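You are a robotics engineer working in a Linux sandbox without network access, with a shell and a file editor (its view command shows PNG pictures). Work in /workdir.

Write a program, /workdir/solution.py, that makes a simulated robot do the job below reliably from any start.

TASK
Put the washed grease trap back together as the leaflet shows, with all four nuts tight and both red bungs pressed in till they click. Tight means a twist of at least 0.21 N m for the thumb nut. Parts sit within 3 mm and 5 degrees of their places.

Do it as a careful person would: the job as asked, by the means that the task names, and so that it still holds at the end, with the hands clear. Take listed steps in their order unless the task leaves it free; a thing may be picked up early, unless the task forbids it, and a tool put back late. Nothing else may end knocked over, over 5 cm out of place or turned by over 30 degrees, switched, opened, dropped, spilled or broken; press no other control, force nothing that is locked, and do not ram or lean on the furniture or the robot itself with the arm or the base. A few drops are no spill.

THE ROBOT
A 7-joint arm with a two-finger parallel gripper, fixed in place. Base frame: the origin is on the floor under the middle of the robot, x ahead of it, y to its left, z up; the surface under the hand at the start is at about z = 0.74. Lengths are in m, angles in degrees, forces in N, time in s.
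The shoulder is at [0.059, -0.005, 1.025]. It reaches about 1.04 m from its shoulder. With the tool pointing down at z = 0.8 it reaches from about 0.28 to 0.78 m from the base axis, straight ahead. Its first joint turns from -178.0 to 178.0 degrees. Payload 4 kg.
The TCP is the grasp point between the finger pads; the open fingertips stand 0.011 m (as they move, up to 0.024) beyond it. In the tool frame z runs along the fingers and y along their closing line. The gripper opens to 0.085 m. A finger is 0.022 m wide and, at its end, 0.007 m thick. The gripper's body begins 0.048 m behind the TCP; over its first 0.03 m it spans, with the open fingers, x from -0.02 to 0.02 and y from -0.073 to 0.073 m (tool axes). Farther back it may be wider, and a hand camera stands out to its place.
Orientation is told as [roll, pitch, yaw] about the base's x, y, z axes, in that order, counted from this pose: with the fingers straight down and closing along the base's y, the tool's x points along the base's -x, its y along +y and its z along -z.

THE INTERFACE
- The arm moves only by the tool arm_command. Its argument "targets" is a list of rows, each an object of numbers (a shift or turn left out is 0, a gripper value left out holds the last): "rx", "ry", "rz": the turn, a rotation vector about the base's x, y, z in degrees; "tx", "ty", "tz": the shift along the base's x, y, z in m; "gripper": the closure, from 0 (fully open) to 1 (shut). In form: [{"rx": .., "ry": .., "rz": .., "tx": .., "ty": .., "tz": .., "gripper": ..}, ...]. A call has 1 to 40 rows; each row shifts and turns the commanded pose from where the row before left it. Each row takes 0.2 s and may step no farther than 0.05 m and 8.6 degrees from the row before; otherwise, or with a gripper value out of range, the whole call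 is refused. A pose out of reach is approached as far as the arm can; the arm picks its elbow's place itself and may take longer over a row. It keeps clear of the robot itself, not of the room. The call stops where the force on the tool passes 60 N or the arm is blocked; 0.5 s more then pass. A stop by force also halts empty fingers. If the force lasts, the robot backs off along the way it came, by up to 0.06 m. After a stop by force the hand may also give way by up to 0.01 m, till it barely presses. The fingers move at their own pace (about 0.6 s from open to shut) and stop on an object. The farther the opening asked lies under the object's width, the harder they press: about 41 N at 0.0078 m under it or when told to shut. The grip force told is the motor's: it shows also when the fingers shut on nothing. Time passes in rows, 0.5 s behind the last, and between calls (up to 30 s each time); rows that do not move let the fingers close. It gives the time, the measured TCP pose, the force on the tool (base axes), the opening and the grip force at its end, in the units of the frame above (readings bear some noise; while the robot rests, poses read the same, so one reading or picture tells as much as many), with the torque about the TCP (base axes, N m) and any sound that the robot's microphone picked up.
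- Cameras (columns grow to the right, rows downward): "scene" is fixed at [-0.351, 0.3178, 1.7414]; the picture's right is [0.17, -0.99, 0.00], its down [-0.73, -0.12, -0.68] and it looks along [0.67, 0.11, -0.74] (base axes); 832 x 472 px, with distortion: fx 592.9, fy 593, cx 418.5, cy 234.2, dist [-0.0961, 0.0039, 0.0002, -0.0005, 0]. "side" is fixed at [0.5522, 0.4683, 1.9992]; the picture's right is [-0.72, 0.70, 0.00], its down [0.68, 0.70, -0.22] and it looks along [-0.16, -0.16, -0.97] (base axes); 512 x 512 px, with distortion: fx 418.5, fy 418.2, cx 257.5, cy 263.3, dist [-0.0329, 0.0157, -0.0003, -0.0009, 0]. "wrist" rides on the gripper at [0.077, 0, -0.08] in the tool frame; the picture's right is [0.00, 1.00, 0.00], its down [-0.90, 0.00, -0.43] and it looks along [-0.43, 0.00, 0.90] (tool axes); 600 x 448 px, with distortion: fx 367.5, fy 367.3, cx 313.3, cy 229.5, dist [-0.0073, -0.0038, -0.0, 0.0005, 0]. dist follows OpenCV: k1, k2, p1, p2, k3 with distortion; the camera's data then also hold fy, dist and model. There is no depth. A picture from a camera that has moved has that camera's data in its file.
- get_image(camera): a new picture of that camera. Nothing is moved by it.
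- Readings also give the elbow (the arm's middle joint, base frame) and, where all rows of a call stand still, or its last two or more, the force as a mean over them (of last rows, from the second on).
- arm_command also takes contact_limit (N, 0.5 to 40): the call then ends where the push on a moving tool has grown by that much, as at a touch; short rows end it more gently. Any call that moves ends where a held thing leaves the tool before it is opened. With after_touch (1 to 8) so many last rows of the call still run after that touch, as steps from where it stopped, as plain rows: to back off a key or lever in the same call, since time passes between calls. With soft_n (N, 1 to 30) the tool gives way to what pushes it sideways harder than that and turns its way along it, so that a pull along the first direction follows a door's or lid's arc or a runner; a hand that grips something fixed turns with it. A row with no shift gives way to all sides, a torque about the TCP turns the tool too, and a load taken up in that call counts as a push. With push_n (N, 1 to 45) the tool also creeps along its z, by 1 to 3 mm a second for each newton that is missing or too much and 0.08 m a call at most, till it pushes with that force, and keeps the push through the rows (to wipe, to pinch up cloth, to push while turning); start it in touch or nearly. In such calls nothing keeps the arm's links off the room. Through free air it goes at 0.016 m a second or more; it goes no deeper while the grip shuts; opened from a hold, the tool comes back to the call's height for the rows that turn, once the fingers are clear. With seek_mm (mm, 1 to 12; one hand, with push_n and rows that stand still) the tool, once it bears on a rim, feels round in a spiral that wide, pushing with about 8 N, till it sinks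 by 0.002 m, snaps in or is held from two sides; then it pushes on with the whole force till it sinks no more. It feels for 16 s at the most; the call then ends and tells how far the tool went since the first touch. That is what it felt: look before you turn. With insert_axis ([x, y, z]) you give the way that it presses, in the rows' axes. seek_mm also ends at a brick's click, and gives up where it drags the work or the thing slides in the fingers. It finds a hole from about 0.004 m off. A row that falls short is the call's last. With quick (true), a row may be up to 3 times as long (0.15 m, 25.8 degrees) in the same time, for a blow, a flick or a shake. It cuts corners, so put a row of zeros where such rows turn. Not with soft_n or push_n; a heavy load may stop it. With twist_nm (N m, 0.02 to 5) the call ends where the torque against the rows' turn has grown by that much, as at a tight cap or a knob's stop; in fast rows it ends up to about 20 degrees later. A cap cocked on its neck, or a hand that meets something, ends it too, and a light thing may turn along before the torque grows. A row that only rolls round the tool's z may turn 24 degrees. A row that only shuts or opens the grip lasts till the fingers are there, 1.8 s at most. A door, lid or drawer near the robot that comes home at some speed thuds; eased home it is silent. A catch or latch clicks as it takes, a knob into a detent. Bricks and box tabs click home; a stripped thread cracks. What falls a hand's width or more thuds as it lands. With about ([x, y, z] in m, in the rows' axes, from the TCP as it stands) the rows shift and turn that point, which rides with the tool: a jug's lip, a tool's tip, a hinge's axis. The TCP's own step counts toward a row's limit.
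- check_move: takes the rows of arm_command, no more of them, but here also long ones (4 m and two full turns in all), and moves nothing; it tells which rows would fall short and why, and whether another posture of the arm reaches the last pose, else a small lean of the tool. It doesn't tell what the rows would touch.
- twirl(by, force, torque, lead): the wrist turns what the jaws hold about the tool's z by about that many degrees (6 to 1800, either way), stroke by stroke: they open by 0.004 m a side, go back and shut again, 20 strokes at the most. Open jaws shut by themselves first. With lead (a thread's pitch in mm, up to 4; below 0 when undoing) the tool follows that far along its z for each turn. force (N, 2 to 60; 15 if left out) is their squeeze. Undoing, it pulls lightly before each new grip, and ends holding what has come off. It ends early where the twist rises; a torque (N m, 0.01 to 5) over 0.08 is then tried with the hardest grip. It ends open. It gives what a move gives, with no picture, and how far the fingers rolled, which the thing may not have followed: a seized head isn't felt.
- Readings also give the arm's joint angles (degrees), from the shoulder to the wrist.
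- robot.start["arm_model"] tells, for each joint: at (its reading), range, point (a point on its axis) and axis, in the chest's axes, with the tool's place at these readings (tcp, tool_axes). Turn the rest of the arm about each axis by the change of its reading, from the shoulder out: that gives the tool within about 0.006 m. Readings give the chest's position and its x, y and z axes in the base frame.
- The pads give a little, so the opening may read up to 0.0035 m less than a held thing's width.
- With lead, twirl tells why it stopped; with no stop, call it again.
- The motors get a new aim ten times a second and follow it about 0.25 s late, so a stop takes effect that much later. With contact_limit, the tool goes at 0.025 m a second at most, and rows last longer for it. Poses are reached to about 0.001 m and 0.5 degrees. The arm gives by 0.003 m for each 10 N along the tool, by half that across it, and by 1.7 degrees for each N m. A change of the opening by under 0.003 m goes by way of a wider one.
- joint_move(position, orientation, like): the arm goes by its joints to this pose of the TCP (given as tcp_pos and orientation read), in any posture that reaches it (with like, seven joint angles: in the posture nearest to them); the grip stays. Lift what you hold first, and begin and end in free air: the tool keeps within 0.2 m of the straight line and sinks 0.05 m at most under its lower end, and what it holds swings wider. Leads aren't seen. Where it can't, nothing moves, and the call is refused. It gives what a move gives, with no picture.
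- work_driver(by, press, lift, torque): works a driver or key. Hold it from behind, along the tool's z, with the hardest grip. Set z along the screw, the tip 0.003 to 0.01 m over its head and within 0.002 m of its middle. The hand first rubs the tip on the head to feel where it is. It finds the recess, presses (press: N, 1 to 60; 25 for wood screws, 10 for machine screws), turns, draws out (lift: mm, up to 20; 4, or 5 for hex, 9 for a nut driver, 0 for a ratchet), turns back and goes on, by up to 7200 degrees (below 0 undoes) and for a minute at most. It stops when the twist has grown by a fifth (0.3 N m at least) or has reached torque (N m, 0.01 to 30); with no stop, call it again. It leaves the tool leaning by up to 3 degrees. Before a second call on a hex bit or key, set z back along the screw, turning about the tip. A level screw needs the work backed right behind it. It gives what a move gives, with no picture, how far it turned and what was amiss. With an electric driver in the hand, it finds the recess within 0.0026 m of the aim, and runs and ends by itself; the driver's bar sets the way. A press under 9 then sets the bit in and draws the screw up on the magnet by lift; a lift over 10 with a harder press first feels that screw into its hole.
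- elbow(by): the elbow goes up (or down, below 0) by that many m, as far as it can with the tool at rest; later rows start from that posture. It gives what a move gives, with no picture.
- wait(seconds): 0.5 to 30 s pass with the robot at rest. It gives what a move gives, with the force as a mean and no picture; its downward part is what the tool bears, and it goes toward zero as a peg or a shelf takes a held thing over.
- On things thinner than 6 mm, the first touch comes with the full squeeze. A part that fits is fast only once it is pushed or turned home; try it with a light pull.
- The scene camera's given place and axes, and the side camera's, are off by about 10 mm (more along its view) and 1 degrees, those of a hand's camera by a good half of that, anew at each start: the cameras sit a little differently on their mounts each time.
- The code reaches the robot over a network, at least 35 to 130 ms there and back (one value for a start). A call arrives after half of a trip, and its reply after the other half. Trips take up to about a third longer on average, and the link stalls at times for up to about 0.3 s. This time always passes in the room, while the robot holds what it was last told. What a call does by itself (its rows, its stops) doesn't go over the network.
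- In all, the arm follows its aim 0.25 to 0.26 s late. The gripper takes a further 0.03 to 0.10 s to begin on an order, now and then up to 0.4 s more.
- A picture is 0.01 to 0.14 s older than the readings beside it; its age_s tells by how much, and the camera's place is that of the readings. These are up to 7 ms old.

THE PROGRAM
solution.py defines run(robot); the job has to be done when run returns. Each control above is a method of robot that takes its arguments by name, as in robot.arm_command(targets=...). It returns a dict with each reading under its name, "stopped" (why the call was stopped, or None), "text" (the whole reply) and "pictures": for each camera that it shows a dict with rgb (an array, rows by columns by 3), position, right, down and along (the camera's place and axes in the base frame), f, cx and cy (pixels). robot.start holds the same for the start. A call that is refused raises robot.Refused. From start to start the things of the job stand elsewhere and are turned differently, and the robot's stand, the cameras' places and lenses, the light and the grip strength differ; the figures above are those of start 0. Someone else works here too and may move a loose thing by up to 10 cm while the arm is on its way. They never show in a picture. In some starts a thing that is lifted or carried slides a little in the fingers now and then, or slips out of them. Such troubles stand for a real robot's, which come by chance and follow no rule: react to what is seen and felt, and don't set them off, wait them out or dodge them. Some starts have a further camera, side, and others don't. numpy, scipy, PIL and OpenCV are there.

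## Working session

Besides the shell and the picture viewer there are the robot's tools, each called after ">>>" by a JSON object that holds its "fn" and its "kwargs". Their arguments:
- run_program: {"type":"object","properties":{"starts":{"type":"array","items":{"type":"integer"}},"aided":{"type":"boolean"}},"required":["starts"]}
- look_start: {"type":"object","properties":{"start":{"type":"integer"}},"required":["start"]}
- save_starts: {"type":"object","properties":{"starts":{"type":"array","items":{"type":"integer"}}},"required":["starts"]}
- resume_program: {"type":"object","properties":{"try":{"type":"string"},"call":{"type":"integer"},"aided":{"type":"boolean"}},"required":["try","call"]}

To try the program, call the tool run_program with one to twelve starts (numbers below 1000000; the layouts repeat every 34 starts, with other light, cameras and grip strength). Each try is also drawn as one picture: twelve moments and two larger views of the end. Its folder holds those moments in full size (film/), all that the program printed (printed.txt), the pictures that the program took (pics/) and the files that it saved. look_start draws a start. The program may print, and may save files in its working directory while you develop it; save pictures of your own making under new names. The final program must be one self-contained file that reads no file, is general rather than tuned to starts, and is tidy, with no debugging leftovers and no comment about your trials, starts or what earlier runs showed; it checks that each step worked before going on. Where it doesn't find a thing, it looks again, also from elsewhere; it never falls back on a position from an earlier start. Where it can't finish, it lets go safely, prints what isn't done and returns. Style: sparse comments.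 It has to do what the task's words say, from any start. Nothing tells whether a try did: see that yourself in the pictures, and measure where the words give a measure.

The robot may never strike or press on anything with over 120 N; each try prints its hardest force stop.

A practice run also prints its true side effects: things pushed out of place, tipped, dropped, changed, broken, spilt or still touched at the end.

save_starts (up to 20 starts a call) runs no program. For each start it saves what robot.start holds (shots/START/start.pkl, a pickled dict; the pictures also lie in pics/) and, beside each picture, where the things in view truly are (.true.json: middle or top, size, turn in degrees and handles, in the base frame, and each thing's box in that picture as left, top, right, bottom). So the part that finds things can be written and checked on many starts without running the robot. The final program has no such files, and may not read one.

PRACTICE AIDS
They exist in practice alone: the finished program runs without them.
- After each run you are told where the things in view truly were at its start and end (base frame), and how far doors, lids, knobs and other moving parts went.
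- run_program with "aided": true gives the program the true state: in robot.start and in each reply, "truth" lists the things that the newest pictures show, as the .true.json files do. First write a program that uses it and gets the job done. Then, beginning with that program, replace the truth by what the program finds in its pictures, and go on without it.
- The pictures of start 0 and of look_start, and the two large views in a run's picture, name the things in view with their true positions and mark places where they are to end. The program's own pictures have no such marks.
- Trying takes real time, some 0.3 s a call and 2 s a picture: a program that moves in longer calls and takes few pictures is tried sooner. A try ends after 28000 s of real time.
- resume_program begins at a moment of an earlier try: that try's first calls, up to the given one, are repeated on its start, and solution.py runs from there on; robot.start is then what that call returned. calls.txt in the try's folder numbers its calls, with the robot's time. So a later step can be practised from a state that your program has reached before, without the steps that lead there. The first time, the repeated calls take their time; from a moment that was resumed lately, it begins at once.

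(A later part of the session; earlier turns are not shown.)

```bash
cd /workdir && cat src/c_vision.py src/d_arm.py | head -c 29000
```

```text
# ---------------------------------------------------------------- the hand's outline (tool axes)

def tip_length(gap):
    return np.interp(gap, [0.0, 0.017, 0.030, 0.042, 0.064, 0.085], [0.024, 0.024, 0.0235, 0.0223, 0.018, 0.011])


def finger_outline(gap):
    """Cross-sections of one finger from tip to knuckle: half width, inner y, outer y and z."""
    half, tip = gap / 2, tip_length(gap)
    return [(0.011, half, half + 0.0075, tip), (0.011, half, half + 0.009, tip - 0.012),
            (0.014, half, half + 0.015, tip - 0.02), (0.014, half, half + 0.02, tip - 0.037),
            (0.02, half, half + 0.032, tip - 0.047), (0.02, 0.01, 0.07, -0.062)]


# ---------------------------------------------------------------- pictures

CUBE = grid(*[(-1, 1)] * 3)


def ramp(value, none, full):
    return np.clip((value - none) / (full - none), 0, 1)


def colour_match(name, rgb):
    hue, vivid, bright = cv2.cvtColor(rgb[None].astype(np.float32), cv2.COLOR_RGB2HSV)[0].T

    def tint(middle, width, least):
        return ramp(np.abs(wrap(hue - middle)), width + 8, width) * ramp(vivid, least / 2, least)

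    plain = ramp(vivid, 0.32, 0.2)
    return {"red": tint(0, 12, 0.3), "orange": tint(26, 9, 0.5),
            "brass": np.maximum(tint(48, 16, 0.2), 0.8 * ramp(bright, 235, 250) * (hue > 40) * (hue < 300)),
            "yellow": tint(52, 14, 0.5), "blue": tint(210, 22, 0.4), "black": ramp(bright, 90, 60),
            "dark": ramp(bright, 170, 130) * plain, "pale": ramp(bright, 70, 110) * plain, "grey": plain,
            "green": tint(125, 35, 0.2), "slate": ramp(bright, 235, 205) * plain}[name]


class Camera:
    """How the hand camera differs from its data sheet."""

    def __init__(self):
        self.offset = np.eye(4)
        self.white = np.ones(3)

    def balance(self, views):
        rgb = np.vstack([view.rgb[::8, ::8].reshape(-1, 3) for view in views])
        rgb = rgb[(rgb.min(1) > 0.65 * rgb.max(1)) & (rgb.min(1) > 80) & (rgb.max(1) < 225)]
        self.white = np.median(rgb / rgb.mean(1, keepdims=True), axis=0)


class View:
    def __init__(self, picture, camera, tool, gap):
        self.lens = np.array([[picture["f"], 0, picture["cx"]],
                              [0, picture.get("fy", picture["f"]), picture["cy"]], [0, 0, 1]])
        rgb = np.asarray(picture["rgb"], np.float32)
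        self.size = rgb.shape[1::-1]
        maps = cv2.initUndistortRectifyMap(self.lens, np.asarray(picture.get("dist", np.zeros(5)), float), None,
                                           self.lens, self.size, cv2.CV_32FC1)
        rgb = cv2.remap(rgb, *maps, cv2.INTER_CUBIC, borderMode=cv2.BORDER_REPLICATE)
        self.rgb = cv2.GaussianBlur(rgb, (0, 0), 0.6).clip(0, 255)
        self.given = shift(picture["position"])
        axes = np.c_[picture["right"], picture["down"], picture["along"]]
        self.given[:3, :3] = Rotation.from_matrix(axes).as_matrix()
        self.camera, self.tool, self.gap = camera, tool, gap
        self.mask_fingers()

    @property
    def pose(self):
        return self.given @ self.camera.offset

    def pixels(self, points):
        rays = apply(inverse(self.pose), points) @ self.lens.T
        return rays[..., :2] / np.maximum(rays[..., 2:], 1e-3)

    def mask_fingers(self, margin=4):
        free = np.pad(np.ones((self.size[1] - 2, self.size[0] - 2), np.uint8), 1)
        sections = [grid((-x, x), (inner, outer), [z]) for x, inner, outer, z in finger_outline(self.gap)]
        for side, pair in itertools.product((-1, 1), zip(sections, sections[1:])):
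            corners = self.pixels(apply(self.tool, np.vstack(pair) * (1, side, 1)))
            cv2.fillConvexPoly(free, cv2.convexHull(corners.round().astype(np.int32)), 0)
        self.free = cv2.erode(free, np.ones((2 * margin + 1,) * 2))

    def shows(self, points, things):
        seen = sample(self.free, self.pixels(points)[None], cv2.INTER_NEAREST)[0] > 0
        for thing in things:
            if seen.any() and len(thing.shape.solids):
                seen[seen] = ~thing.hides(points[seen], self.pose[:3, 3])
        return seen

    def unhidden(self, things, height):
        """The part of the picture in which the things do not hide the level at a height."""
        free, back = self.free.copy(), inverse(self.pose)
        for thing in things:
            for solid in thing.shape.solids[thing.spans()[1] > height + MM]:
                corners = np.maximum(apply(thing.pose, solid[:3] + CUBE * solid[3:6]), (-9, -9, height))
                if apply(back, corners)[:, 2].min() > 0.02:
                    cv2.fillConvexPoly(free, cv2.convexHull(self.pixels(corners).round().astype(np.int32)), 0)
        return free

    def outline(self, thing):
        """Edge points and tangents of a thing as seen from here, and which of them face the camera."""
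        edges, axes = thing.shape.edges, thing.pose[:3, :3]
        sight = unit(apply(inverse(thing.pose), self.pose[:3, 3]) - edges[:, :3])
        points = edges[:, :3] + edges[:, 12:] * unit(np.cross(edges[:, 3:6], sight))
        facing = np.maximum((edges[:, 6:9] * sight).sum(1), (edges[:, 9:12] * sight).sum(1)) >= 0
        return apply(thing.pose, points), edges[:, 3:6] @ axes.T, facing

    def visible_edges(self, thing, others):
        points, _, facing = self.outline(thing)
        return facing & self.shows(points, [thing, *others])

    def skin_colours(self, thing, others):
        skin = thing.shape.skin
        points = apply(thing.pose, skin[:, :3])
        facing = (skin[:, 3:] @ thing.pose[:3, :3].T * unit(self.pose[:3, 3] - points)).sum(1) > 0.2
        rgb = sample(self.rgb, self.pixels(points)[None])[0] / self.camera.white
        return rgb[facing & self.shows(points, [thing, *others])]

    def flatten(self, image, plane, size):
        """The image as it would lie on a plane whose pose is scaled to one unit per pixel."""
        homography = self.lens @ (inverse(self.pose) @ plane)[:3, [0, 1, 3]]
        return cv2.warpPerspective(image, homography, size, flags=cv2.INTER_LINEAR | cv2.WARP_INVERSE_MAP)


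def sample(image, pixels, method=cv2.INTER_LINEAR):
    return cv2.remap(image, np.clip(pixels, -9, 9999).astype(np.float32), None, method)


# ---------------------------------------------------------------- fitting shapes to edges

class Match:
    """The edges that pictures show across a thing's outline, and how the outline moves with pose and camera."""

    def __init__(self, sights, reach):
        parts = [self.across(*sight, reach) for sight in sights]
        self.offsets, self.strengths, self.by_pose, self.by_camera, self.slack = map(np.concatenate, zip(*parts))

    @staticmethod
    def across(thing, view, chosen, reach):
        points, tangents, _ = view.outline(thing)
        points, tangents, camera = points[chosen], tangents[chosen], view.pose
        pixels = view.pixels(points)
        along = unit(view.pixels(points + tangents * 1e-4) - pixels)
        normal = along[:, ::-1] * (-1, 1)
        steps = np.arange(-reach - 1, reach + 1.1, 0.5)
        path = pixels[:, None] + normal[:, None] * steps[:, None]
        left, middle, right = (sample(view.rgb, path + along[:, None] * d, cv2.INTER_CUBIC) for d in (-1.2, 0, 1.2))
        mean = (left + middle + right) / 3
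        slope = norm(mean[:, 2:] - mean[:, :-2])
        before, here, after = slope[:, :-2], slope[:, 1:-1], slope[:, 2:]
        peak = (here > before) & (here >= after) & (here > norm(right - left)[:, 2:-2] * 0.8)
        peak &= sample(view.free, path[:, 2:-2], cv2.INTER_NEAREST) > 0
        offsets = steps[2:-2] + peak * 0.25 * (before - after) / np.minimum(before - 2 * here + after, -1e-6)
        strengths = peak * here ** 2 / (here ** 2 + (3 + 0.025 * mean[:, 2:-2].mean(2)) ** 2)

        local = apply(inverse(camera), points)
        scale = view.lens[0, 0] / local[:, 2:]
        pull = scale * np.c_[normal, -(normal * local[:, :2]).sum(1) / local[:, 2]]
        world = pull @ camera[:3, :3].T
        by_pose = np.c_[world, np.radians(np.cross(points, world))]
        by_camera = -np.c_[pull, np.radians(np.cross(local, pull))]
        return offsets, strengths, by_pose, by_camera, np.maximum(0.7, scale * 0.4 * MM)

    def likeness(self, moved, blur):
        misses = self.offsets - moved[:, None]
        return self.strengths * np.exp(-0.5 * (misses / np.maximum(blur, self.slack)) ** 2)

    def solve(self, slopes, prior, blurs):
        """The step, in units of the prior's spread, that lays the outline on the edges."""
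        step = np.zeros(len(prior))
        for blur in blurs:
            likeness = self.likeness(slopes @ step, blur)
            total = likeness.sum(1) + 1e-9
            weights = 0.3 * total / (total + 0.15) / np.maximum(blur, self.slack[:, 0]) ** 2
            targets = (likeness * self.offsets).sum(1) / total
            step = np.linalg.solve((slopes.T * weights) @ slopes + np.eye(len(step)),
                                   slopes.T @ (weights * targets) - prior)
        return step

    def support(self):
        return self.likeness(np.zeros(len(self.offsets)), 1.0).max(1).sum() / (len(self.offsets) + 5)


def freedom(point, shifts, turns=(0, 0, 0), axes=np.eye(3)):
    """Likely motions of a thing (mm along and degrees about axes through a point), as twists in columns."""
    moves = [np.r_[axis * size * MM, 0, 0, 0] for axis, size in zip(axes.T, shifts) if size]
    moves += [np.r_[np.cross(point, np.radians(axis * size)), axis * size] for axis, size in zip(axes.T, turns) if size]
    return np.array(moves).T


def twisted(pose, twist):
    place = pose[:3, 3]
    return shift(twist[:3] + np.cross(np.radians(twist[3:]), place)) @ swing(place, twist[3:]) @ pose


def sights_of(thing, views, others):
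    sights = [(thing, view, view.visible_edges(thing, others)) for view in views]
    return [sight for sight in sights if sight[2].sum() >= 8]


def fit(thing, views, moves, others=(), reaches=(5, 3)):
    """Returns a copy of the thing moved onto the edges in the views, and the share of its outline that they show."""
    thing = Thing(thing.shape, thing.pose)
    sights = sights_of(thing, views, others)
    if not sights:
        return thing, 0.0
    gone = np.zeros(moves.shape[1])
    for reach in reaches:
        match = Match(sights, reach)
        step = match.solve(match.by_pose @ moves, gone, reach * np.array([0.5, 0.4, 0.3, 0.3, 0.2, 0.2]))
        thing.pose = twisted(thing.pose, moves @ step)
        gone += step
    return thing, Match(sights, 3).support()


def support(thing, views, others=()):
    sights = sights_of(thing, views, others)
    return Match(sights, 3).support() if sights else 0.0


def traced(thing, view):
    """A shape made of those edges of the thing that the view shows, just where it shows them."""
    shape = Shape("trace")
    for sight in sights_of(thing, [view], ()):
        points, tangents, _ = (column[sight[2]] for column in view.outline(thing))
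        match = Match([sight], 3)
        likeness, pull = match.likeness(np.zeros(len(points)), 1.5), match.by_pose[:, :3]
        offsets = np.take_along_axis(match.offsets, likeness.argmax(1)[:, None], 1)
        points = apply(inverse(thing.pose), points + pull * offsets / norm(pull)[:, None] ** 2)
        clear = likeness.max(1) > 0.4
        shape.add_edges(points[clear] / MM, tangents[clear] @ thing.pose[:3, :3], 0 * Z, 0 * Z)
    return shape


def colour_share(thing, views, others=(), unseen=0.0):
    if thing.shape.colour is None:
        return 1.0
    rgb = np.vstack([view.skin_colours(thing, others) for view in views])
    return colour_match(thing.shape.colour, rgb).mean() if len(rgb) else unseen


def calibrate(tank, views):
    """Fits the tank's pose and the camera's seat on the hand to the tank's and the open fingertips' edges."""
    camera, blend = views[0].camera, copy.copy(views[0])
    blend.rgb, blend.free = np.mean([view.rgb for view in views], axis=0), np.ones_like(blend.free)
    tips = (Thing(FINGERTIPS, blend.tool), blend, np.full(len(FINGERTIPS.edges), True))
    tank = Thing(tank.shape, tank.pose)
    moves = freedom(tank.place, (10, 10, 0.3), (0, 0, 3))
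    spread = np.array([5 * MM, 5 * MM, 7 * MM, 0.7, 0.7, 0.7])
    gone = np.zeros(10)
    for reach in (24, 16, 10, 6, 6, 4, 3, 3):
        sights = sights_of(tank, views, ())
        if not sights:
            return tank, 0.0
        match = Match(sights + [tips] * (reach < 10), reach)
        match.by_pose[sum(sight[2].sum() for sight in sights):] = 0
        slopes = np.c_[match.by_pose @ moves, match.by_camera * spread]
        step = match.solve(slopes, gone, reach * np.array([0.5, 0.5, 0.4, 0.4, 0.3, 0.3, 0.25, 0.2]))
        tank.pose = twisted(tank.pose, moves @ step[:4])
        camera.offset = camera.offset @ shift((step[4:] * spread)[:3]) @ turn((step[4:] * spread)[3:])
        gone += step
    return tank, support(tank, views)


# ---------------------------------------------------------------- searching for shapes

class Sweep:
    """Searches a patch of the table for outlines that all views agree on at one height."""

    def __init__(self, views, patch, half, cell=1.5 * MM, coarse=1, screens=()):
        self.views, self.cell, self.coarse, self.screens, self.fields = views, cell, coarse, screens, {}
        self.corner = patch @ shift((-half[0], -half[1], 0))
        self.size = tuple(int(2 * h / cell / coarse) * coarse for h in half)

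    def field(self, height):
        """Edge directions as doubled angles, so that both polarities add up and clutter cancels."""
        key = round(height / MM)
        if key not in self.fields:
            plane = self.corner @ shift(Z * height) @ np.diag([self.cell, self.cell, 1, 1])
            total, count = np.zeros((*self.size[::-1], 2), np.float32), np.float32(0.7)
            for view in self.views:
                flat = view.flatten(np.log(view.rgb + 60), plane, self.size)
                free = view.flatten(view.unhidden(self.screens, plane[2, 3]), plane, self.size)
                dx, dy = cv2.Scharr(flat, -1, 1, 0), cv2.Scharr(flat, -1, 0, 1)
                xx, yy, xy = (cv2.transform(a * b, np.ones((1, 3))) for a, b in ((dx, dx), (dy, dy), (dx, dy)))
                weight = free / (xx + yy + 1.0)
                total += cv2.merge([(xx - yy) * weight, 2 * xy * weight])
                count = count + free
            field = total / count[..., None]
            if self.coarse > 1:
                field = cv2.GaussianBlur(field, (0, 0), 0.8 * self.coarse)[::self.coarse, ::self.coarse]
            self.fields[key] = cv2.split(field)
        return self.fields[key]

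    def response(self, level, points, tangents, radius):
        spots, cells = points + radius * (1 + 1j), np.arange(2 * radius + 1)
        columns, rows = (ramp(np.abs(cells - values[:, None]), 1, 0) for values in (spots.real, spots.imag))
        kernel = (rows.T * -tangents ** 2) @ columns
        return sum(cv2.filter2D(layer, -1, part.astype(np.float32), borderType=cv2.BORDER_CONSTANT)
                   for layer, part in zip(self.field(level), (kernel.real, kernel.imag)))

    def best(self, shape, rest, count, yaws=None):
        """The likeliest poses of a shape that rests as given, at any of the yaws."""
        edges, cell, period = shape.edges, self.cell * self.coarse, shape.period
        tangents = edges[:, 3:6] @ rest[:3, :3].T
        points = apply(rest, edges[:, :3]) + edges[:, 12:] * unit(np.cross(tangents, Z))
        levels = np.full(len(points), shape.level + rest[2, 3])
        used = (np.abs(points[:, 2] - levels) < 3 * MM) & (np.abs(tangents[:, 2]) < 0.3)
        if slant(rest) > 1:
            levels, period = np.round(points[:, 2] / (4 * MM)) * 4 * MM, 360 * (slant(rest) < 179)
            used = (np.abs(tangents[:, 2]) < 0.7) & ~Thing(shape, rest).hides(points, Z)
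        points, tangents, levels = points[used] @ (1, 1j, 0) / cell, tangents[used] @ (1, 1j, 0), levels[used]
        radius = int(np.abs(points).max()) + 2
        if yaws is None:
            yaws = np.arange(0, period, period / 2 / radius) if period else [0]
        top, top_yaw = -1, 0
        for yaw in yaws:
            spin = np.exp(1j * np.radians(yaw))
            score = sum(self.response(level, points[levels == level] * spin, tangents[levels == level] * spin, radius)
                        for level in np.unique(levels)) / len(points)
            top, top_yaw = np.maximum(top, score), np.where(score > top, yaw, top_yaw)
        rows, columns = np.nonzero((top >= cv2.dilate(top, np.ones((7, 7)))) & (top > 0.05))
        order = np.argsort(-top[rows, columns])[:count]
        return [self.corner @ stand(c * cell, r * cell, 0, top_yaw[r, c]) @ rest
                for r, c in zip(rows[order], columns[order])]

    def find(self, shape, rests, others, count=1, yaws=None, weight=lambda thing: 1.0):
        """Up to count things of a shape, each with the trust it earns, the best first."""
        found = []
        for rest in rests:
            for pose in self.best(shape, rest, 5 + 2 * count, yaws):
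                thing = Thing(shape, pose)
                vacant = all(other.distance(thing.middle) > 0 for other in others if other.shape is not TANK)
                if vacant and colour_share(thing, self.views, others) > 0.25:
                    thing, _ = fit(thing, self.views, leeway(thing), others)
                    found.append((thing, trust(thing, self.views, others) * weight(thing)))
        kept = []
        for thing, score in sorted(found, key=lambda pair: -pair[1]):
            if all(norm(thing.middle - other.middle) > 0.016 for other, _ in kept):
                kept.append((thing, score))
        return kept[:count]


def leeway(thing, size=1.0):
    rock = {LID: (2, 2), ORANGE: (0, 2), BLUE: (0, 2), BLACK: (0, 2)}.get(thing.shape, (0, 0))
    if 5 < slant(thing.pose) < 175:
        return size * freedom(thing.middle, (3, 3, 2), (8, 8, 8))
    return size * freedom(thing.place, (3, 3, 2), (*rock, 2 * bool(thing.shape.period)), thing.pose[:3, :3])


def trust(thing, views, others=()):
    return support(thing, views, others) * (0.4 + 0.6 * colour_share(thing, views, others))


# ---------------------------------------------------------------- reach and clearance

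UPPER_ARM, FOREARM, HAND = 0.421, 0.314, 0.3095
NEAREST, FARTHEST, CRAMPED = 0.25, 0.731, 0.2
WIDE = 0.085
SIDE_STIFFNESS = 3000


def hand_balls(gap):
    """The gripper, its camera and the wrist as balls: x, y, z in tool axes and a radius."""
    half, tip = gap / 2, tip_length(gap)
    finger = [(x, half + 0.0037, tip - z, 0.004) for x in (-0.0075, 0, 0.0075) for z in (0.0035, 0.009, 0.016, 0.027)]
    finger += [(x, half + y, tip - 0.0013, 0.0015) for x in (-0.0097, 0.0097) for y in (0.0013, 0.0057)]
    finger += [(0, half + 0.008, tip - 0.015, 0.006), (0, half + 0.01, tip - 0.028, 0.009)]
    for x in (-0.01, 0.01):
        joint, knuckle = np.array([x, half + 0.023, tip - 0.051, 0.01]), np.array([x, 0.058, -0.076, 0.013])
        finger += [(x, half + 0.009, tip - 0.045, 0.0095), (x, 0.045, -0.09, 0.016), *np.linspace(joint, knuckle, 4)]
    body = [(*point, 0.014) for point in circle(8) * 0.026 - Z * 0.078]
    body += [(0, 0, -0.104, 0.04), *[(0, 0, z, 0.048) for z in np.arange(-0.145, -0.34, -0.035)]]
    body += [(0.083, 0, -0.088, 0.028), (0.06, 0, -0.115, 0.03), (0.05, 0, -0.2, 0.03)]
    body += [(-0.05, y, z, 0.014) for y in (-0.008, 0.008) for z in (-0.094, -0.107, -0.12)]
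    body += [(0.055, y, -0.165, 0.03) for y in (-0.025, 0.025)]
    return np.vstack([finger, np.array(finger) * (1, -1, 1, 1), body])


def clearance(poses, balls, things, enough=0.03):
    """For each tool pose, the room between its balls and whatever rises above the lowest of them."""
    poses = np.asarray(poses)
    points = np.einsum("nij,bj->nbi", poses[:, :3, :3], balls[:, :3]) + poses[:, None, :3, 3]
    radii = np.broadcast_to(balls[:, 3], points.shape[:2])
    lowest = (points[..., 2] - radii).min()
    room = np.full(radii.shape, enough)
    for thing in things:
        near = norm(points - thing.place) < thing.shape.extent + radii + enough
        if near.any():
            room[near] = np.minimum(room[near], thing.distance(points[near], lowest) - radii[near])
    return room.min(1)


def lean_and_spin(pose):
    axis = np.cross(-Z, pose[:3, 2])
    lean = unit(axis) * np.degrees(np.arctan2(norm(axis), -pose[2, 2]))
    return lean, heading((turn(-lean) @ pose @ FINGERS_DOWN)[:, 0])


# ---------------------------------------------------------------- the arm

class Arm:
    def __init__(self, robot):
        self.robot, self.camera, self.heard = robot, Camera(), ""
        joints = robot.start["arm_model"]["point"]
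        self.shoulder = np.add(robot.start["chest position"], [*joints[0][:2], joints[1][2]])
        self.note(robot.start)
        self.aim, self.asked_gap, self.facing = self.pose, self.gap, heading(self.wrist(self.pose))
        self.unload()

    def unload(self):
        self.load, self.foot, self.least_gap = np.zeros((0, 4)), np.zeros(3), -1.0

    def note(self, reading):
        self.reading, self.gap = reading, reading["finger_gap"]
        pose = shift(reading["tcp_pos"])
        pose[:3, :3] = Rotation.from_euler("xyz", reading["orientation"], degrees=True).as_matrix()
        self.pose = pose @ FINGERS_DOWN
        self.force = np.array(reading.get("mean force", reading["wrist_force"]))
        self.heard += "".join(line for line in reading.get("text", "").splitlines() if line.startswith("heard"))

    def call(self, control, **arguments):
        try:
            return getattr(self.robot, control)(**arguments)
        except self.robot.Refused as refusal:
            self.aim = self.pose
            raise Failed(f"the robot refused {control} ({refusal})") from refusal

    def wrist(self, poses):
        return poses[..., :3, 3] - HAND * poses[..., :3, 2] - self.shoulder

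    def posture(self, poses):
        """Stretch of the arm, bend of the wrist and angle of the last joint, with the elbow up."""
        wrist, across, along = self.wrist(poses), poses[..., :3, 1], poses[..., :3, 2]
        stretch, out = norm(wrist), unit(wrist)
        cosine = np.clip((stretch ** 2 + FOREARM ** 2 - UPPER_ARM ** 2) / (2 * stretch * FOREARM), -1, 1)[..., None]
        forearm = out * cosine - np.cross(out, unit(np.cross(Z, out))) * np.sqrt(1 - cosine ** 2)
        hinge = unit(np.cross(along, forearm))
        bend = np.arccos(np.clip((forearm * along).sum(-1), -1, 1))
        roll = np.arctan2((np.cross(across, hinge) * along).sum(-1), (hinge * across).sum(-1))
        return stretch, np.degrees(bend), np.degrees(roll)

    def strain(self, poses, slack=0.0):
        """How near each pose takes the arm to its limits; infinite beyond them."""
        stretch, bend, roll = self.posture(np.asarray(poses))
        within = (stretch > NEAREST) & (stretch < FARTHEST + slack) & (bend > 15) & (bend < 110) & (np.abs(roll) < 172)
        ahead = apply(turn(-Z * self.facing), self.wrist(np.asarray(poses)))
        within &= (norm(ahead[..., :2]) > CRAMPED) & (ahead[..., 0] > 0.03)
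        strain = (roll / 140) ** 2 + 3 * (ramp(stretch, 0.7, 0.735) + ramp(stretch, 0.29, 0.25)
                                          + ramp(bend, 25, 15) + ramp(np.abs(roll), 150, 172))
        return np.where(within, strain, np.inf)

    def leaned(self, pose):
        """The pose, leaned about the foot of what is held by the few degrees that bring it within reach."""
        axis, pivot = unit(np.cross(self.wrist(pose), Z)), apply(pose, self.foot)
        for angle in np.arange(0, 8.1, 0.25):
            trial = swing(pivot, axis * angle) @ pose
            if norm(self.wrist(trial)) < FARTHEST + 0.5 * MM:
                break
        return trial

    def drawn_in(self, pose):
        """The pose, shifted level toward or away from the shoulder until the arm can stretch to it."""
        wrist = self.wrist(pose)
        level = np.sqrt(max(np.clip(norm(wrist), NEAREST, FARTHEST) ** 2 - wrist[2] ** 2, CRAMPED ** 2))
        return shift(np.r_[unit(wrist[:2]) * level - wrist[:2], 0]) @ pose

    def blend(self, start, end):
        """Closely spaced poses from start to end that turn the way the last joint allows."""
        (lean, spin), (end_lean, end_spin) = lean_and_spin(start), lean_and_spin(end)
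        rolls = [self.posture(pose)[2] for pose in (start, end)]
        for index, pose in enumerate((start, end)):
            if norm(turn_between(pose, self.aim)) < 1:
                rolls[index] = self.reading["joint angles"][6] + wrap(rolls[index] - self.reading["joint angles"][6])
        rough = rolls[1] - rolls[0] + wrap(heading(self.wrist(end)) - heading(self.wrist(start)))
        by, move = rough + wrap(end_spin - spin - rough), end[:3, 3] - start[:3, 3]
        count = int(max(norm(move) / 0.025, np.hypot(by, norm(end_lean - lean)) / 7.5)) + 1
        return [self.drawn_in(shift(start[:3, 3] + move * t) @ turn(lean + (end_lean - lean) * t)
                              @ turn(Z * (spin + by * t)) @ FINGERS_DOWN) for t in np.arange(1, count + 1) / count]

    def follow(self, poses, gap=None, rest=0, step=0.03, **limits):
        """Goes through the poses; returns why it stopped early, or None."""
        start, rows = self.aim, []
        for pose in map(self.leaned, poses):
            change = np.r_[pose[:3, 3] - self.aim[:3, 3], turn_between(self.aim, pose)]
            count = int(max(norm(change[:3]) / step, norm(change[3:]) / 8.4)) + 1
            rows += [dict(zip(("tx", "ty", "tz", "rx", "ry", "rz"), (change / count).tolist()))] * count
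            start, self.aim = self.aim, pose
        rows += [{}] * rest
        if gap is not None and abs(gap - self.asked_gap) > 3.1 * MM:
            rows = [{**(rows or [{}])[0], "gripper": float(np.clip(1 - gap / WIDE, 0, 1))}] + rows[1:]
            self.asked_gap = gap
        for begin in range(0, len(rows), 40):
            self.note(self.call("arm_command", targets=rows[begin:begin + 40], **limits))
            trace(self, rows[begin:begin + 40], limits)  #DBG
            stop, text = self.reading["stopped"], self.reading["text"]
            if "now the measured" in text or "push_n" in limits:
                self.aim = self.pose
            elif stop:
                line = self.aim[:3, 3] - start[:3, 3]
                share = (self.pose[:3, 3] - start[:3, 3]) @ line / (line @ line + 1e-12)
                twist = turn_between(start, self.aim) * np.clip(share, 0, 1)
                self.aim = shift(line * share) @ swing(start[:3, 3], twist) @ start
                self.trim(0)
            elif "out of reach" in text:
                far = norm((self.pose - self.aim)[:3, 3]) > 4 * MM or norm(turn_between(self.pose, self.aim)) > 3
                stop, self.aim = "it fell short" if far else None, self.pose
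            if self.gap < self.least_gap:
                raise Slipped("it slipped out of the fingers")
            if stop:
                return stop
        if rest >= 2 and norm(self.force[:2]) < 1.5:
            self.trim(0.5)
        return None

    def trim(self, share):
        """Moves the kept idea of the commanded pose toward the measured one."""
        foot = apply(self.aim, self.foot)
        miss, twist = apply(self.pose, self.foot) - foot, turn_between(self.aim, self.pose)
        if norm(miss) > 4 * MM or norm(twist) > 2:
            self.aim = self.pose
        else:
            self.aim = shift(miss * share) @ swing(foot, twist * share / 2) @ self.aim

    def feel(self, pose, limit=5, rest=1):
        """Goes to a pose gently; true if something is touched on the way."""
        return bool(self.follow([pose], rest=rest, contact_limit=limit))

    def settle(self, pose):
        """Goes to a pose gently and works off the joints' play; true if something is touched."""
        for _ in range(5):
            if self.feel(pose, 4, 2):
                return True
            miss = apply(self.pose, self.foot) - apply(pose, self.foot)
            if norm(miss[:2]) < 0.45 * MM or norm(self.force[:2]) > 1.5:
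                break
            self.trim(0.5)
        return False

    def relax(self):
        """Gives way to a sideways push until it is gone."""
        for _ in range(5):
            self.rest()
            if norm(self.force[:2]) < 1.5:
                break
            self.follow([shift(self.force * (1, 1, 0) / SIDE_STIFFNESS) @ self.aim])

    def set_gap(self, gap):
        self.follow([], gap)

    def rest(self):
        self.note(self.call("wait", seconds=0.5))

    def raise_elbow(self):
        if abs(self.reading["joint angles"][2]) > 45:
            before = self.reading["joint angles"]  #DBG
            self.note(self.call("elbow", by=0.3))
            log("NOTE elbow", before[2], self.reading["joint angles"][2], (self.pose - self.aim)[:3, 3] / MM)  #DBG
            self.trim(0.5)

    def unwind(self):
        """Brings the arm by
```

```bash
cd /workdir && tail -n 60 src/d_arm.py; cat src/e_scene.py
```

```text
        """Moves the kept idea of the commanded pose toward the measured one."""
        foot = apply(self.aim, self.foot)
        miss, twist = apply(self.pose, self.foot) - foot, turn_between(self.aim, self.pose)
        if norm(miss) > 4 * MM or norm(twist) > 2:
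            self.aim = self.pose
        else:
            self.aim = shift(miss * share) @ swing(foot, twist * share / 2) @ self.aim

    def feel(self, pose, limit=5, rest=1):
        """Goes to a pose gently; true if something is touched on the way."""
        return bool(self.follow([pose], rest=rest, contact_limit=limit))

    def settle(self, pose):
        """Goes to a pose gently and works off the joints' play; true if something is touched."""
        for _ in range(5):
            if self.feel(pose, 4, 2):
                return True
            miss = apply(self.pose, self.foot) - apply(pose, self.foot)
            if norm(miss[:2]) < 0.45 * MM or norm(self.force[:2]) > 1.5:
                break
            self.trim(0.5)
        return False

    def relax(self):
        """Gives way to a sideways push until it is gone."""
        for _ in range(5):
            self.rest()
            if norm(self.force[:2]) < 1.5:
                break
            self.follow([shift(self.force * (1, 1, 0) / SIDE_STIFFNESS) @ self.aim])

    def set_gap(self, gap):
        self.follow([], gap)

    def rest(self):
        self.note(self.call("wait", seconds=0.5))

    def raise_elbow(self):
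        if abs(self.reading["joint angles"][2]) > 45:
            before = self.reading["joint angles"]  #DBG
            self.note(self.call("elbow", by=0.3))
            log("NOTE elbow", before[2], self.reading["joint angles"][2], (self.pose - self.aim)[:3, 3] / MM)  #DBG
            self.trim(0.5)

    def unwind(self):
        """Brings the arm by its joints into a plain posture high over the table."""
        self.follow([self.drawn_in(raised(self.aim, max(0.0, 1.15 - self.aim[2, 3])))])
        if self.pose[2, 3] > 1.05:
            home = apply(stand(*self.shoulder[:2], 1.15, self.facing), X * 0.42)
            self.note(self.call("joint_move", position=home.tolist(), orientation=[0, 0, float(wrap(self.facing + 180))],
                                like=[float(self.facing), 10, 0, 80, 0, 90, 0]))
            log("NOTE unwound", self.reading["joint angles"])  #DBG
            self.aim = self.pose

    def look(self):
        view = View(self.call("get_image", camera="wrist")["pictures"]["wrist"], self.camera, self.pose, self.gap)
        keep(self, view)  #DBG
        return view


# ---------------------------------------------------------------- what stands where

PARTS = {LID: 1, BASKET: 1, ORANGE: 1, BLUE: 1, BLACK: 1, BELL: 1, CARTRIDGE: 1, STANDPIPE: 1, BUNG: 2, NUT: 4, COLLAR: 4}
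SIGHT = unit(np.array([-0.33, 0, 0.94]))
FAIR, SURE = 0.52, 0.62
UPRIGHT, FLAT, ANYHOW = (0,), (0, 90, 180), (0, 25, 55, 90, 125, 155, 180)


class Scene:
    def __init__(self, arm):
        self.arm = arm
        self.bench = self.tank = self.last_view = None
        self.fixtures, self.loose, self.mounted = [], [], []

    def things(self, *but):
        known = [self.tank, *self.fixtures, *self.loose, *self.mounted]
        return [thing for thing in known if thing and thing not in but]

    def screens(self):
        return [thing for thing in self.things() if thing.spans()[1].max() > TABLE + 0.08]

    def top(self):
        return next((thing for thing in self.mounted if thing.shape is LID), self.tank)

    def look(self):
        self.last_view = self.arm.look()
        return self.last_view

    # ------------------------------------------------------------ getting about

    def routes(self, goal):
        start = self.arm.aim
        yield [start, goal]
        top = max(start[2, 3], goal[2, 3])
        for detour, rise in itertools.product((False, True), (0, 0.03, 0.06, 0.1, 0.15, 0.2, 0.27)):
            ends = [self.arm.drawn_in(raised(pose, top + rise - pose[2, 3])) for pose in (start, goal)]
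            if detour:
                hub = shift([*apply(self.bench.pose, X * 0.15)[:2], top + rise])
                ends.insert(1, hub @ tool_axes(heading(hub[:3, 3] - self.arm.shoulder) + 180))
            yield [start, *ends, goal]

    def route(self, goal, gap):
        balls = np.vstack([hand_balls(gap), hand_balls(self.arm.gap), self.arm.load])
        for corners in self.routes(goal):
            path = [pose for a, b in zip(corners, corners[1:]) if not np.allclose(a, b)
                    for pose in (*self.arm.blend(a, b), b)] or [goal]
            between = [shift((b[:3, 3] - a[:3, 3]) / 2) @ a for a, b in zip([self.arm.aim, *path], path)]
            bend = self.arm.posture(np.array(path))[1]
            room = clearance([self.arm.aim, *between, *path], balls, self.things())
            if bend.min() > 8 and bend.max() < 114 and room.min() >= min(0.016, room[0], room[-1]) - 2 * MM:
                return path
        return None

    def travel(self, goal, gap=None):
        arm = self.arm
        arm.raise_elbow()
        for attempt in range(3):
            path = self.route(arm.leaned(goal), arm.gap if gap is None else gap)
            if path is None:
                raise Failed("there is no clear way")
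            stop = arm.follow(path, gap, rest=2)
            if not stop:
                return
            if attempt or "force" not in stop:
                arm.unwind()
        raise Failed(f"the arm was stopped ({stop})")

    # ------------------------------------------------------------ choosing views

    def viewpoint(self, target, distance, yaw, tilt):
        mount = inverse(self.last_view.tool) @ self.last_view.pose
        return shift(target) @ tool_axes(yaw, tilt) @ shift(-SIGHT * distance - mount[:3, 3])

    def sightings(self, tool, points, screens):
        """Which points the camera would see from a tool pose, and from which directions."""
        view = self.last_view
        eye = (tool @ inverse(view.tool) @ view.pose)[:3, 3]
        seen = view.shows(apply(view.tool @ inverse(tool), points), ())
        for thing in screens:
            if seen.any():
                seen[seen] = ~thing.hides(points[seen], eye)
        return seen * ramp(norm(eye - points), 0.75, 0.3) * unit(eye - points)[:, 2], unit(eye - points)

    def explore(self, points, views, distance=0.3):
        """Adds the view that shows most of the points that the views so far show poorly."""
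        screens = self.screens()
        past = [self.sightings(view.tool, points, screens) for view in views]
        need = np.prod([np.ones(len(points))] + [1 - 0.75 * worth for worth, _ in past], axis=0)
        targets, left = [need @ points / need.sum()], need.copy()
        for _ in range(4 if np.ptp(points, axis=0).max() > 0.1 else 0):
            targets.append(points[left.argmax()])
            left *= ramp(norm(points - targets[-1]), 0.05, 0.2)
        poses = np.array([self.viewpoint(target, distance + back, yaw, tilt) for target in targets
                          for back, yaw, tilt in grid((0, 0.1), range(0, 360, 30), (-45, -25, -5, 15))])
        poses = poses[self.arm.strain(poses) < 2.5]
        if len(poses):
            poses = poses[clearance(poses, np.vstack([hand_balls(WIDE), self.arm.load]), self.things()) > 0.02]

        def gain(pose):
            worth, sight = self.sightings(pose, points, screens)
            for old_worth, old_sight in past:
                worth = worth * np.where(old_worth > 0, ramp(norm(sight - old_sight), -0.05, 0.35), 1)
            return worth @ need * (1 - norm(turn_between(self.arm.aim, pose)) / 600)

        for pose in sorted((pose for pose in poses if pose[2, 3] > TABLE + 0.15), key=gain, reverse=True)[:6]:
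            try:
                self.travel(pose, None if len(self.arm.load) else WIDE)
            except Failed:
                continue
            views.append(self.look())
            return

    # ------------------------------------------------------------ the first survey

    def table_bearing(self):
        """Where the green trays lie, as seen from the shoulder."""
        view = View(self.arm.robot.start["pictures"]["scene"], Camera(), self.arm.pose, self.arm.gap)
        rgb = view.rgb + 4
        green = (rgb[..., 1] > 1.15 * np.maximum(rgb[..., 0], rgb[..., 2])) & (rgb[..., 1] > 45)
        rows, columns = np.nonzero(cv2.erode(green.astype(np.uint8), np.ones((3, 3))))
        rays = np.c_[columns, rows, np.ones(len(rows))] @ (view.pose[:3, :3] @ np.linalg.inv(view.lens)).T
        spots = view.pose[:3, 3] + rays * (TABLE - view.pose[2, 3]) / rays[:, 2:] - self.arm.shoulder
        spots = spots[norm(spots) < 1.1]
        if len(spots) < 200:
            return heading(self.arm.pose[:3, 3] - self.arm.shoulder)
        return np.percentile(heading(spots.T), [3, 97]).mean()

    def overview(self, bearing):
        stops = [(-30, 60), (0, 60), (30, 60), (30, 300), (0, 300), (-30, 300)]
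        self.arm.follow([raised(self.arm.aim, max(0.0, 1.15 - self.arm.aim[2, 3]))], WIDE)
        views = []
        for side, yaw in stops[::-1 if self.arm.reading["joint angles"][6] > 0 else 1]:
            self.travel(stand(*self.arm.shoulder[:2], 1.19, bearing + side) @ shift(X * 0.42) @ tool_axes(yaw))
            views.append(self.look())
        return views

    def circle_tank(self):
        target, views = apply(self.tank.pose, Z * RIM * MM), []
        stops = [(315, 10), (215, -40), (180, -45), (145, -40), (45, 10)]
        for yaw, tilt in stops[::1 if self.arm.reading["joint angles"][6] > 0 else -1]:
            yaw += heading(target - self.arm.shoulder)
            poses = [self.viewpoint(target, 0.33, yaw, tilt + np.sign(tilt) * more) for more in range(0, 25, 4)]
            pose = next((pose for pose in poses if self.arm.strain(pose) < 2.5), poses[0])
            self.travel(self.arm.drawn_in(raised(pose, max(0.0, 1.05 - pose[2, 3]))), WIDE)
            views.append(self.look())
        return views

    def find_tank(self, sweep):
        tanks = [Thing(TANK, pose) for pose in sweep.best(TANK, np.eye(4), 3)]
        tanks = [tank for tank in tanks if colour_share(tank, sweep.views) > 0.3]
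        if not tanks:
            raise Failed("the tank is not to be seen")
        return tanks[0]

    def gauge(self, views):
        """Settles the camera's seat, the tank's pose and which end of the tank is which."""
        camera, trials = self.arm.camera, []
        for slide in (0, -0.028, 0.028):
            camera.offset = np.eye(4)
            trials.append((*calibrate(Thing(TANK, self.tank.pose @ shift(X * slide)), views), camera.offset))
        self.tank, score, camera.offset = max(trials, key=lambda trial: trial[1])
        for view in views:
            view.mask_fingers()
        ends = [support(Thing(FITTINGS, self.tank.pose @ turn(Z * yaw)), views, [self.tank]) for yaw in (0, 180)]
        log("gauge", score, ends, self.tank.place, camera.offset[:3, 3] / MM)  #DBG
        self.tank.pose = self.tank.pose @ turn(Z * 180 * np.argmax(ends))
        return score > 0.55 and max(ends) > 0.4

    def find_leaflet(self, views):
        sweep, found = Sweep(views, self.bench.pose @ shift(X * 0.62), (0.2, 0.45), 2 * MM, 2), []
        for height in LEAFLET_RULES[1:]:
            rule = apply(LEAFLET_LEAN, X * height * MM)
            for pose in sweep.best(RULE, shift(Z * rule[2]), 2, range(-30, 31)):
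                face = Sweep(views, pose @ shift(-rule) @ LEAFLET_LEAN, (0.3, 0.4), 2 * MM, 2)
                found += face.find(LEAFLET, [np.eye(4)], [self.tank], 1, [0])
        log("leaflet", [score for _, score in found])  #DBG
        return [thing for thing, _ in sorted(found, key=lambda pair: -pair[1])[:1]]

    def find_trays(self, views):
        """Finds the three trays: the best candidates, one of each size, that do not overlap."""
        sweep = Sweep(views, self.bench.pose @ shift(X * 0.3), (0.36, 0.66), 2 * MM, 2, self.things(self.bench))
        found = [[[]] + [[pair] for pair in sweep.find(shape, [np.eye(4)], self.things(), 6) if pair[1] > 0.3]
                 for shape in TRAYS]

        def worth(pairs):
            apart = all(norm(a.place - b.place) > 0.15 for (a, _), (b, _) in itertools.combinations(pairs, 2))
            return apart * sum(score for _, score in pairs)

        for tray, score in max((sum(choice, []) for choice in itertools.product(*found)), key=worth):
            log("tray", TRAYS.index(tray.shape), tray.place, score)  #DBG
            self.fixtures.append(Thing(tray.shape, raised(tray.pose, self.tank.place[2] - tray.place[2])))

    def survey(self):
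        bearing = self.arm.facing = self.table_bearing()
        views = self.overview(bearing)
        self.arm.camera.balance(views)
        for _ in range(3):
            for view in views:
                view.mask_fingers(25)
            sweep = Sweep(views, stand(0, 0, TABLE, bearing) @ shift(X * 0.5), (0.55, 0.85), 2.5 * MM, 2)
            benches = [fit(Thing(BENCH, pose), views, freedom(pose[:3, 3], (10, 10, 0), Z), reaches=(16, 10, 6))
                       for pose in sweep.best(BENCH, np.eye(4), 3, range(-25, 26))]
            if not benches:
                raise Failed("the table is not to be seen")
            self.bench, self.tank = benches[0][0], self.find_tank(sweep)
            self.fixtures = [self.bench]
            views += self.circle_tank()
            for view in views:
                view.mask_fingers(25)
            if self.gauge(views):
                break
        else:
            raise Failed("the tank could not be measured")
        benches = [fit(bench, views, freedom(bench.place, (10, 10, 0), Z), [self.tank], (10, 5, 3)) for bench, _ in benches]
        self.bench.pose = max(benches, key=lambda pair: pair[1])[0].pose
        log("bench", [score for _, score in benches], self.bench.place, heading(self.bench.pose[:, 0]))  #DBG
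        self.arm.facing = heading(self.bench.pose[:, 0])
        self.fixtures += self.find_leaflet(views)
        self.take_stock(PARTS, views, UPRIGHT)
        self.find_trays(views)

    # ------------------------------------------------------------ finding the parts

    def trays(self):
        return [thing for thing in self.fixtures if thing.shape in TRAYS]

    def floors(self):
        """What loose parts may lie on, and how high that is over the table."""
        inside = RIM + 3 if self.top().shape is LID else 7
        return [(self.top(), inside * MM), *((tray, 4 * MM) for tray in self.trays())]

    def floor_under(self, point):
        table = self.tank.place[2]
        return table + max([0] + [height for thing, height in self.floors() if table + height < point[2]
                                  and thing.distance(np.r_[point[:2], table + height - 1.5 * MM]) < 0])

    def missing(self, shape):
        return PARTS[shape] - sum(thing.shape is shape for thing in self.loose + self.mounted)

    def spot_parts(self, shapes, views, patch, half, angles, least=FAIR, perches=()):
        """Notes the missing parts that the views show, tipped by one of the angles, on a floor or a perch."""
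        heights = {0, *(height for _, height in self.floors())}

        def footing(thing):
            if angles is UPRIGHT or thing.shape.period:
                return 1.0
            floors = [self.floor_under(thing.middle), *(perch[2] for perch in perches if norm(perch - thing.place) < 0.01)]
            flat = abs(wrap(slant(thing.pose), 90)) < 6
            return ramp(np.abs(np.subtract(floors, thing.bottom)).min(), 5 * MM, 1.3 * MM) * (1.0 if flat else 0.9)

        for big in (True, False):
            sweep = Sweep(views, patch, half, 2 * MM, 2) if big else Sweep(views, patch, half, screens=self.screens())
            for shape in (shape for shape in shapes if bool(shape.period) == big and self.missing(shape)):
                if big or angles is UPRIGHT:
                    rests = [shift(Z * floor * MM) for floor in ((16, 10) if shape is LID else (4,) if big else (0, 4))]
                else:
                    rests = [raised(resting(shape, angle), height) for angle in angles for height in heights
                             if angle <= 90 or shape not in (STANDPIPE, COLLAR)]
                rests += [shift(Z * (perch[2] - TABLE)) for perch in perches]
                for thing, score in sweep.find(shape, rests, self.things(), self.missing(shape), weight=footing):
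                    log("spot", shape.name, thing.middle, slant(thing.pose), score, thing)  #DBG
                    if score > least:
                        self.loose.append(thing)

    def take_stock(self, shapes, views, angles):
        """Looks over the whole table, into ever more corners, until no part of these shapes is missing."""
        cells = apply(self.bench.pose, grid(np.arange(0.01, 0.62, 0.03), np.arange(-0.57, 0.58, 0.03), [0.012]))
        cells = cells[norm(cells - self.arm.shoulder) < 0.98]
        for thing in self.things(*self.trays()):
            cells = cells[thing.distance(cells) > 0.008]
        for _ in range(14):
            if views:
                self.spot_parts(shapes, views, self.bench.pose @ shift(X * 0.32), (0.38, 0.66), angles)
            if not any(map(self.missing, shapes)):
                return
            self.explore(cells, views)

    def find_again(self, thing, perches=()):
        """Forgets where a part was and looks for it, first near by."""
        log("find again", thing.shape.name)  #DBG
        self.loose = [other for other in self.loose if other is not thing]
        shape, patch, views = thing.shape, shift([*thing.middle[:2], TABLE]), []
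        cells = apply(patch, np.vstack([circle(3) * 0.01, circle(8) * 0.04, circle(8) * 0.1]))
        cells[:, 2] = [self.floor_under(cell + Z) + 0.015 for cell in cells]
        lost, half = self.missing(shape), [0.15 + shape.extent] * 2
        for count in range(6):
            self.explore(cells, views, 0.24 + shape.extent / 2)
            if len(views) > 1:
                self.review(views)
                self.spot_parts([shape], views, patch, half, FLAT if count < 3 else ANYHOW, SURE if count < 4 else FAIR, perches)
                self.spot_parts([other for other in PARTS if other is not shape], views, patch, (0.3, 0.3), UPRIGHT, SURE)
                if self.missing(shape) < lost:
                    return
        self.take_stock([shape], views, FLAT)

    def track_trays(self, views, reaches):
        for tray in self.trays():
            others = self.things(tray)
            seen, score = fit(tray, views, freedom(tray.place, (3, 3, 0), Z), others, reaches)
            if score > max(0.5, support(tray, views, others) + 0.03):
                log("tray moved", (seen.place - tray.place) / MM, score)  #DBG
                tray.pose = seen.pose

    def review(self, views):
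        """Brings the trays and the small loose parts up to date, forgetting those that are plainly gone."""
        for reaches in ((40, 24, 12, 6, 3), (8, 4, 3)):
            self.track_trays(views, reaches)
        for thing in list(self.loose):
            near = [view for view in views if norm(view.pose[:3, 3] - thing.middle) < 0.45]
            if not thing.shape.period and len(sights_of(thing, near, self.things(thing))) > 1:
                seen, score = fit(thing, near, freedom(thing.place, (3, 3, 0)), self.things(thing), (8, 4))
                thing.pose = seen.pose
                if score < 0.33:
                    log("NOTE gone", thing.shape.name, thing.place, score)  #DBG
                    self.loose.remove(thing)

    def refine(self, thing, views):
        """The thing as the views show it, standing on what is under it, or None if it is no longer there."""
        others, level = self.things(thing), np.delete(leeway(thing), 2, axis=1)
        seen, _ = fit(thing, views, leeway(thing) if thing.shape.period else level, others, (8, 4))
        drop = seen.bottom - self.floor_under(seen.middle)
        if thing.shape is not LID and abs(drop) < 3 * MM:
            seen, _ = fit(Thing(seen.shape, raised(seen.pose, -drop)), views, level, others)
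        score = support(seen, views[-1:], others) * (0.4 + 0.6 * colour_share(seen, views, others, 0.8))
        log("refine", thing.shape.name, (seen.place - thing.place) / MM, slant(seen.pose), score, seen)  #DBG
        return seen if score > (0.4 if len(views) == 1 else 0.3) else None

    def confirm(self, thing, views, needed=1):
        """Whether a part sits at its pose, as judged from at least so many views."""
        for _ in range(4):
            seen, score = fit(thing, views, leeway(thing, 0.4), self.things())
            score *= 0.4 + 0.6 * colour_share(seen, views, self.things(), 0.8)
            log("CHECK", thing.shape.name, (seen.place - thing.place) / MM, slant(seen.pose), score, seen)  #DBG
            if len(views) >= needed and score > 0.4 and norm(seen.place - thing.place) < 2.8 * MM and slant(seen.pose) < 4:
                return True
            self.explore(apply(thing.pose, thing.shape.edges[::4, :3]), views, 0.2 + thing.shape.extent)
        return False

    def move_tank(self, change):
        for thing in (self.tank, *self.mounted):
            thing.pose = change @ thing.pose

    def track_tank(self, views, screens=(), reaches=(8, 4, 3)):
        """Follows the tank if the views show that it has shifted; false if they do not show it where it was."""
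        top = self.top()
        others = [*self.things(top), *screens]
        seen, score = fit(top, views, freedom(top.place, (2, 2, 0), (0, 0, 0.7)), others, reaches)
        change = seen.pose @ inverse(top.pose)
        studs = apply(self.tank.pose, np.c_[STUDS, np.zeros(4)] * MM)
        moved = norm(apply(change, studs) - studs).max()
        log("track", (seen.place - top.place)[:2] / MM, moved / MM, score, support(top, views, others))  #DBG
        if score > 0.45 and moved > 1.3 * MM and score > support(top, views, others) + 0.04:
            self.move_tank(change)
        return score > 0.45

    def find_tank_again(self):
        top, views = self.top(), []
        rim = apply(self.tank.pose, grid((-0.2, 0, 0.2), (-0.1, 0.1), [RIM * MM]))
        for count in range(6):
            self.explore(rim, views, 0.33)
            if count and views:
                sweep = Sweep(views, top.pose, (0.33, 0.3), 2 * MM, 2)
                for pose in [top.pose, *sweep.best(top.shape, np.eye(4), 3, range(-60, 61, 2))]:
                    seen, score = fit(Thing(top.shape, pose), views, freedom(pose[:3, 3], (4, 4, 0), 2 * Z), (), (8, 4, 3))
                    log("tank again", (seen.place - top.place) / MM, score)  #DBG
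                    if score > 0.64:
                        return self.move_tank(seen.pose @ inverse(top.pose))
        raise Failed("the tank is not to be seen")
```

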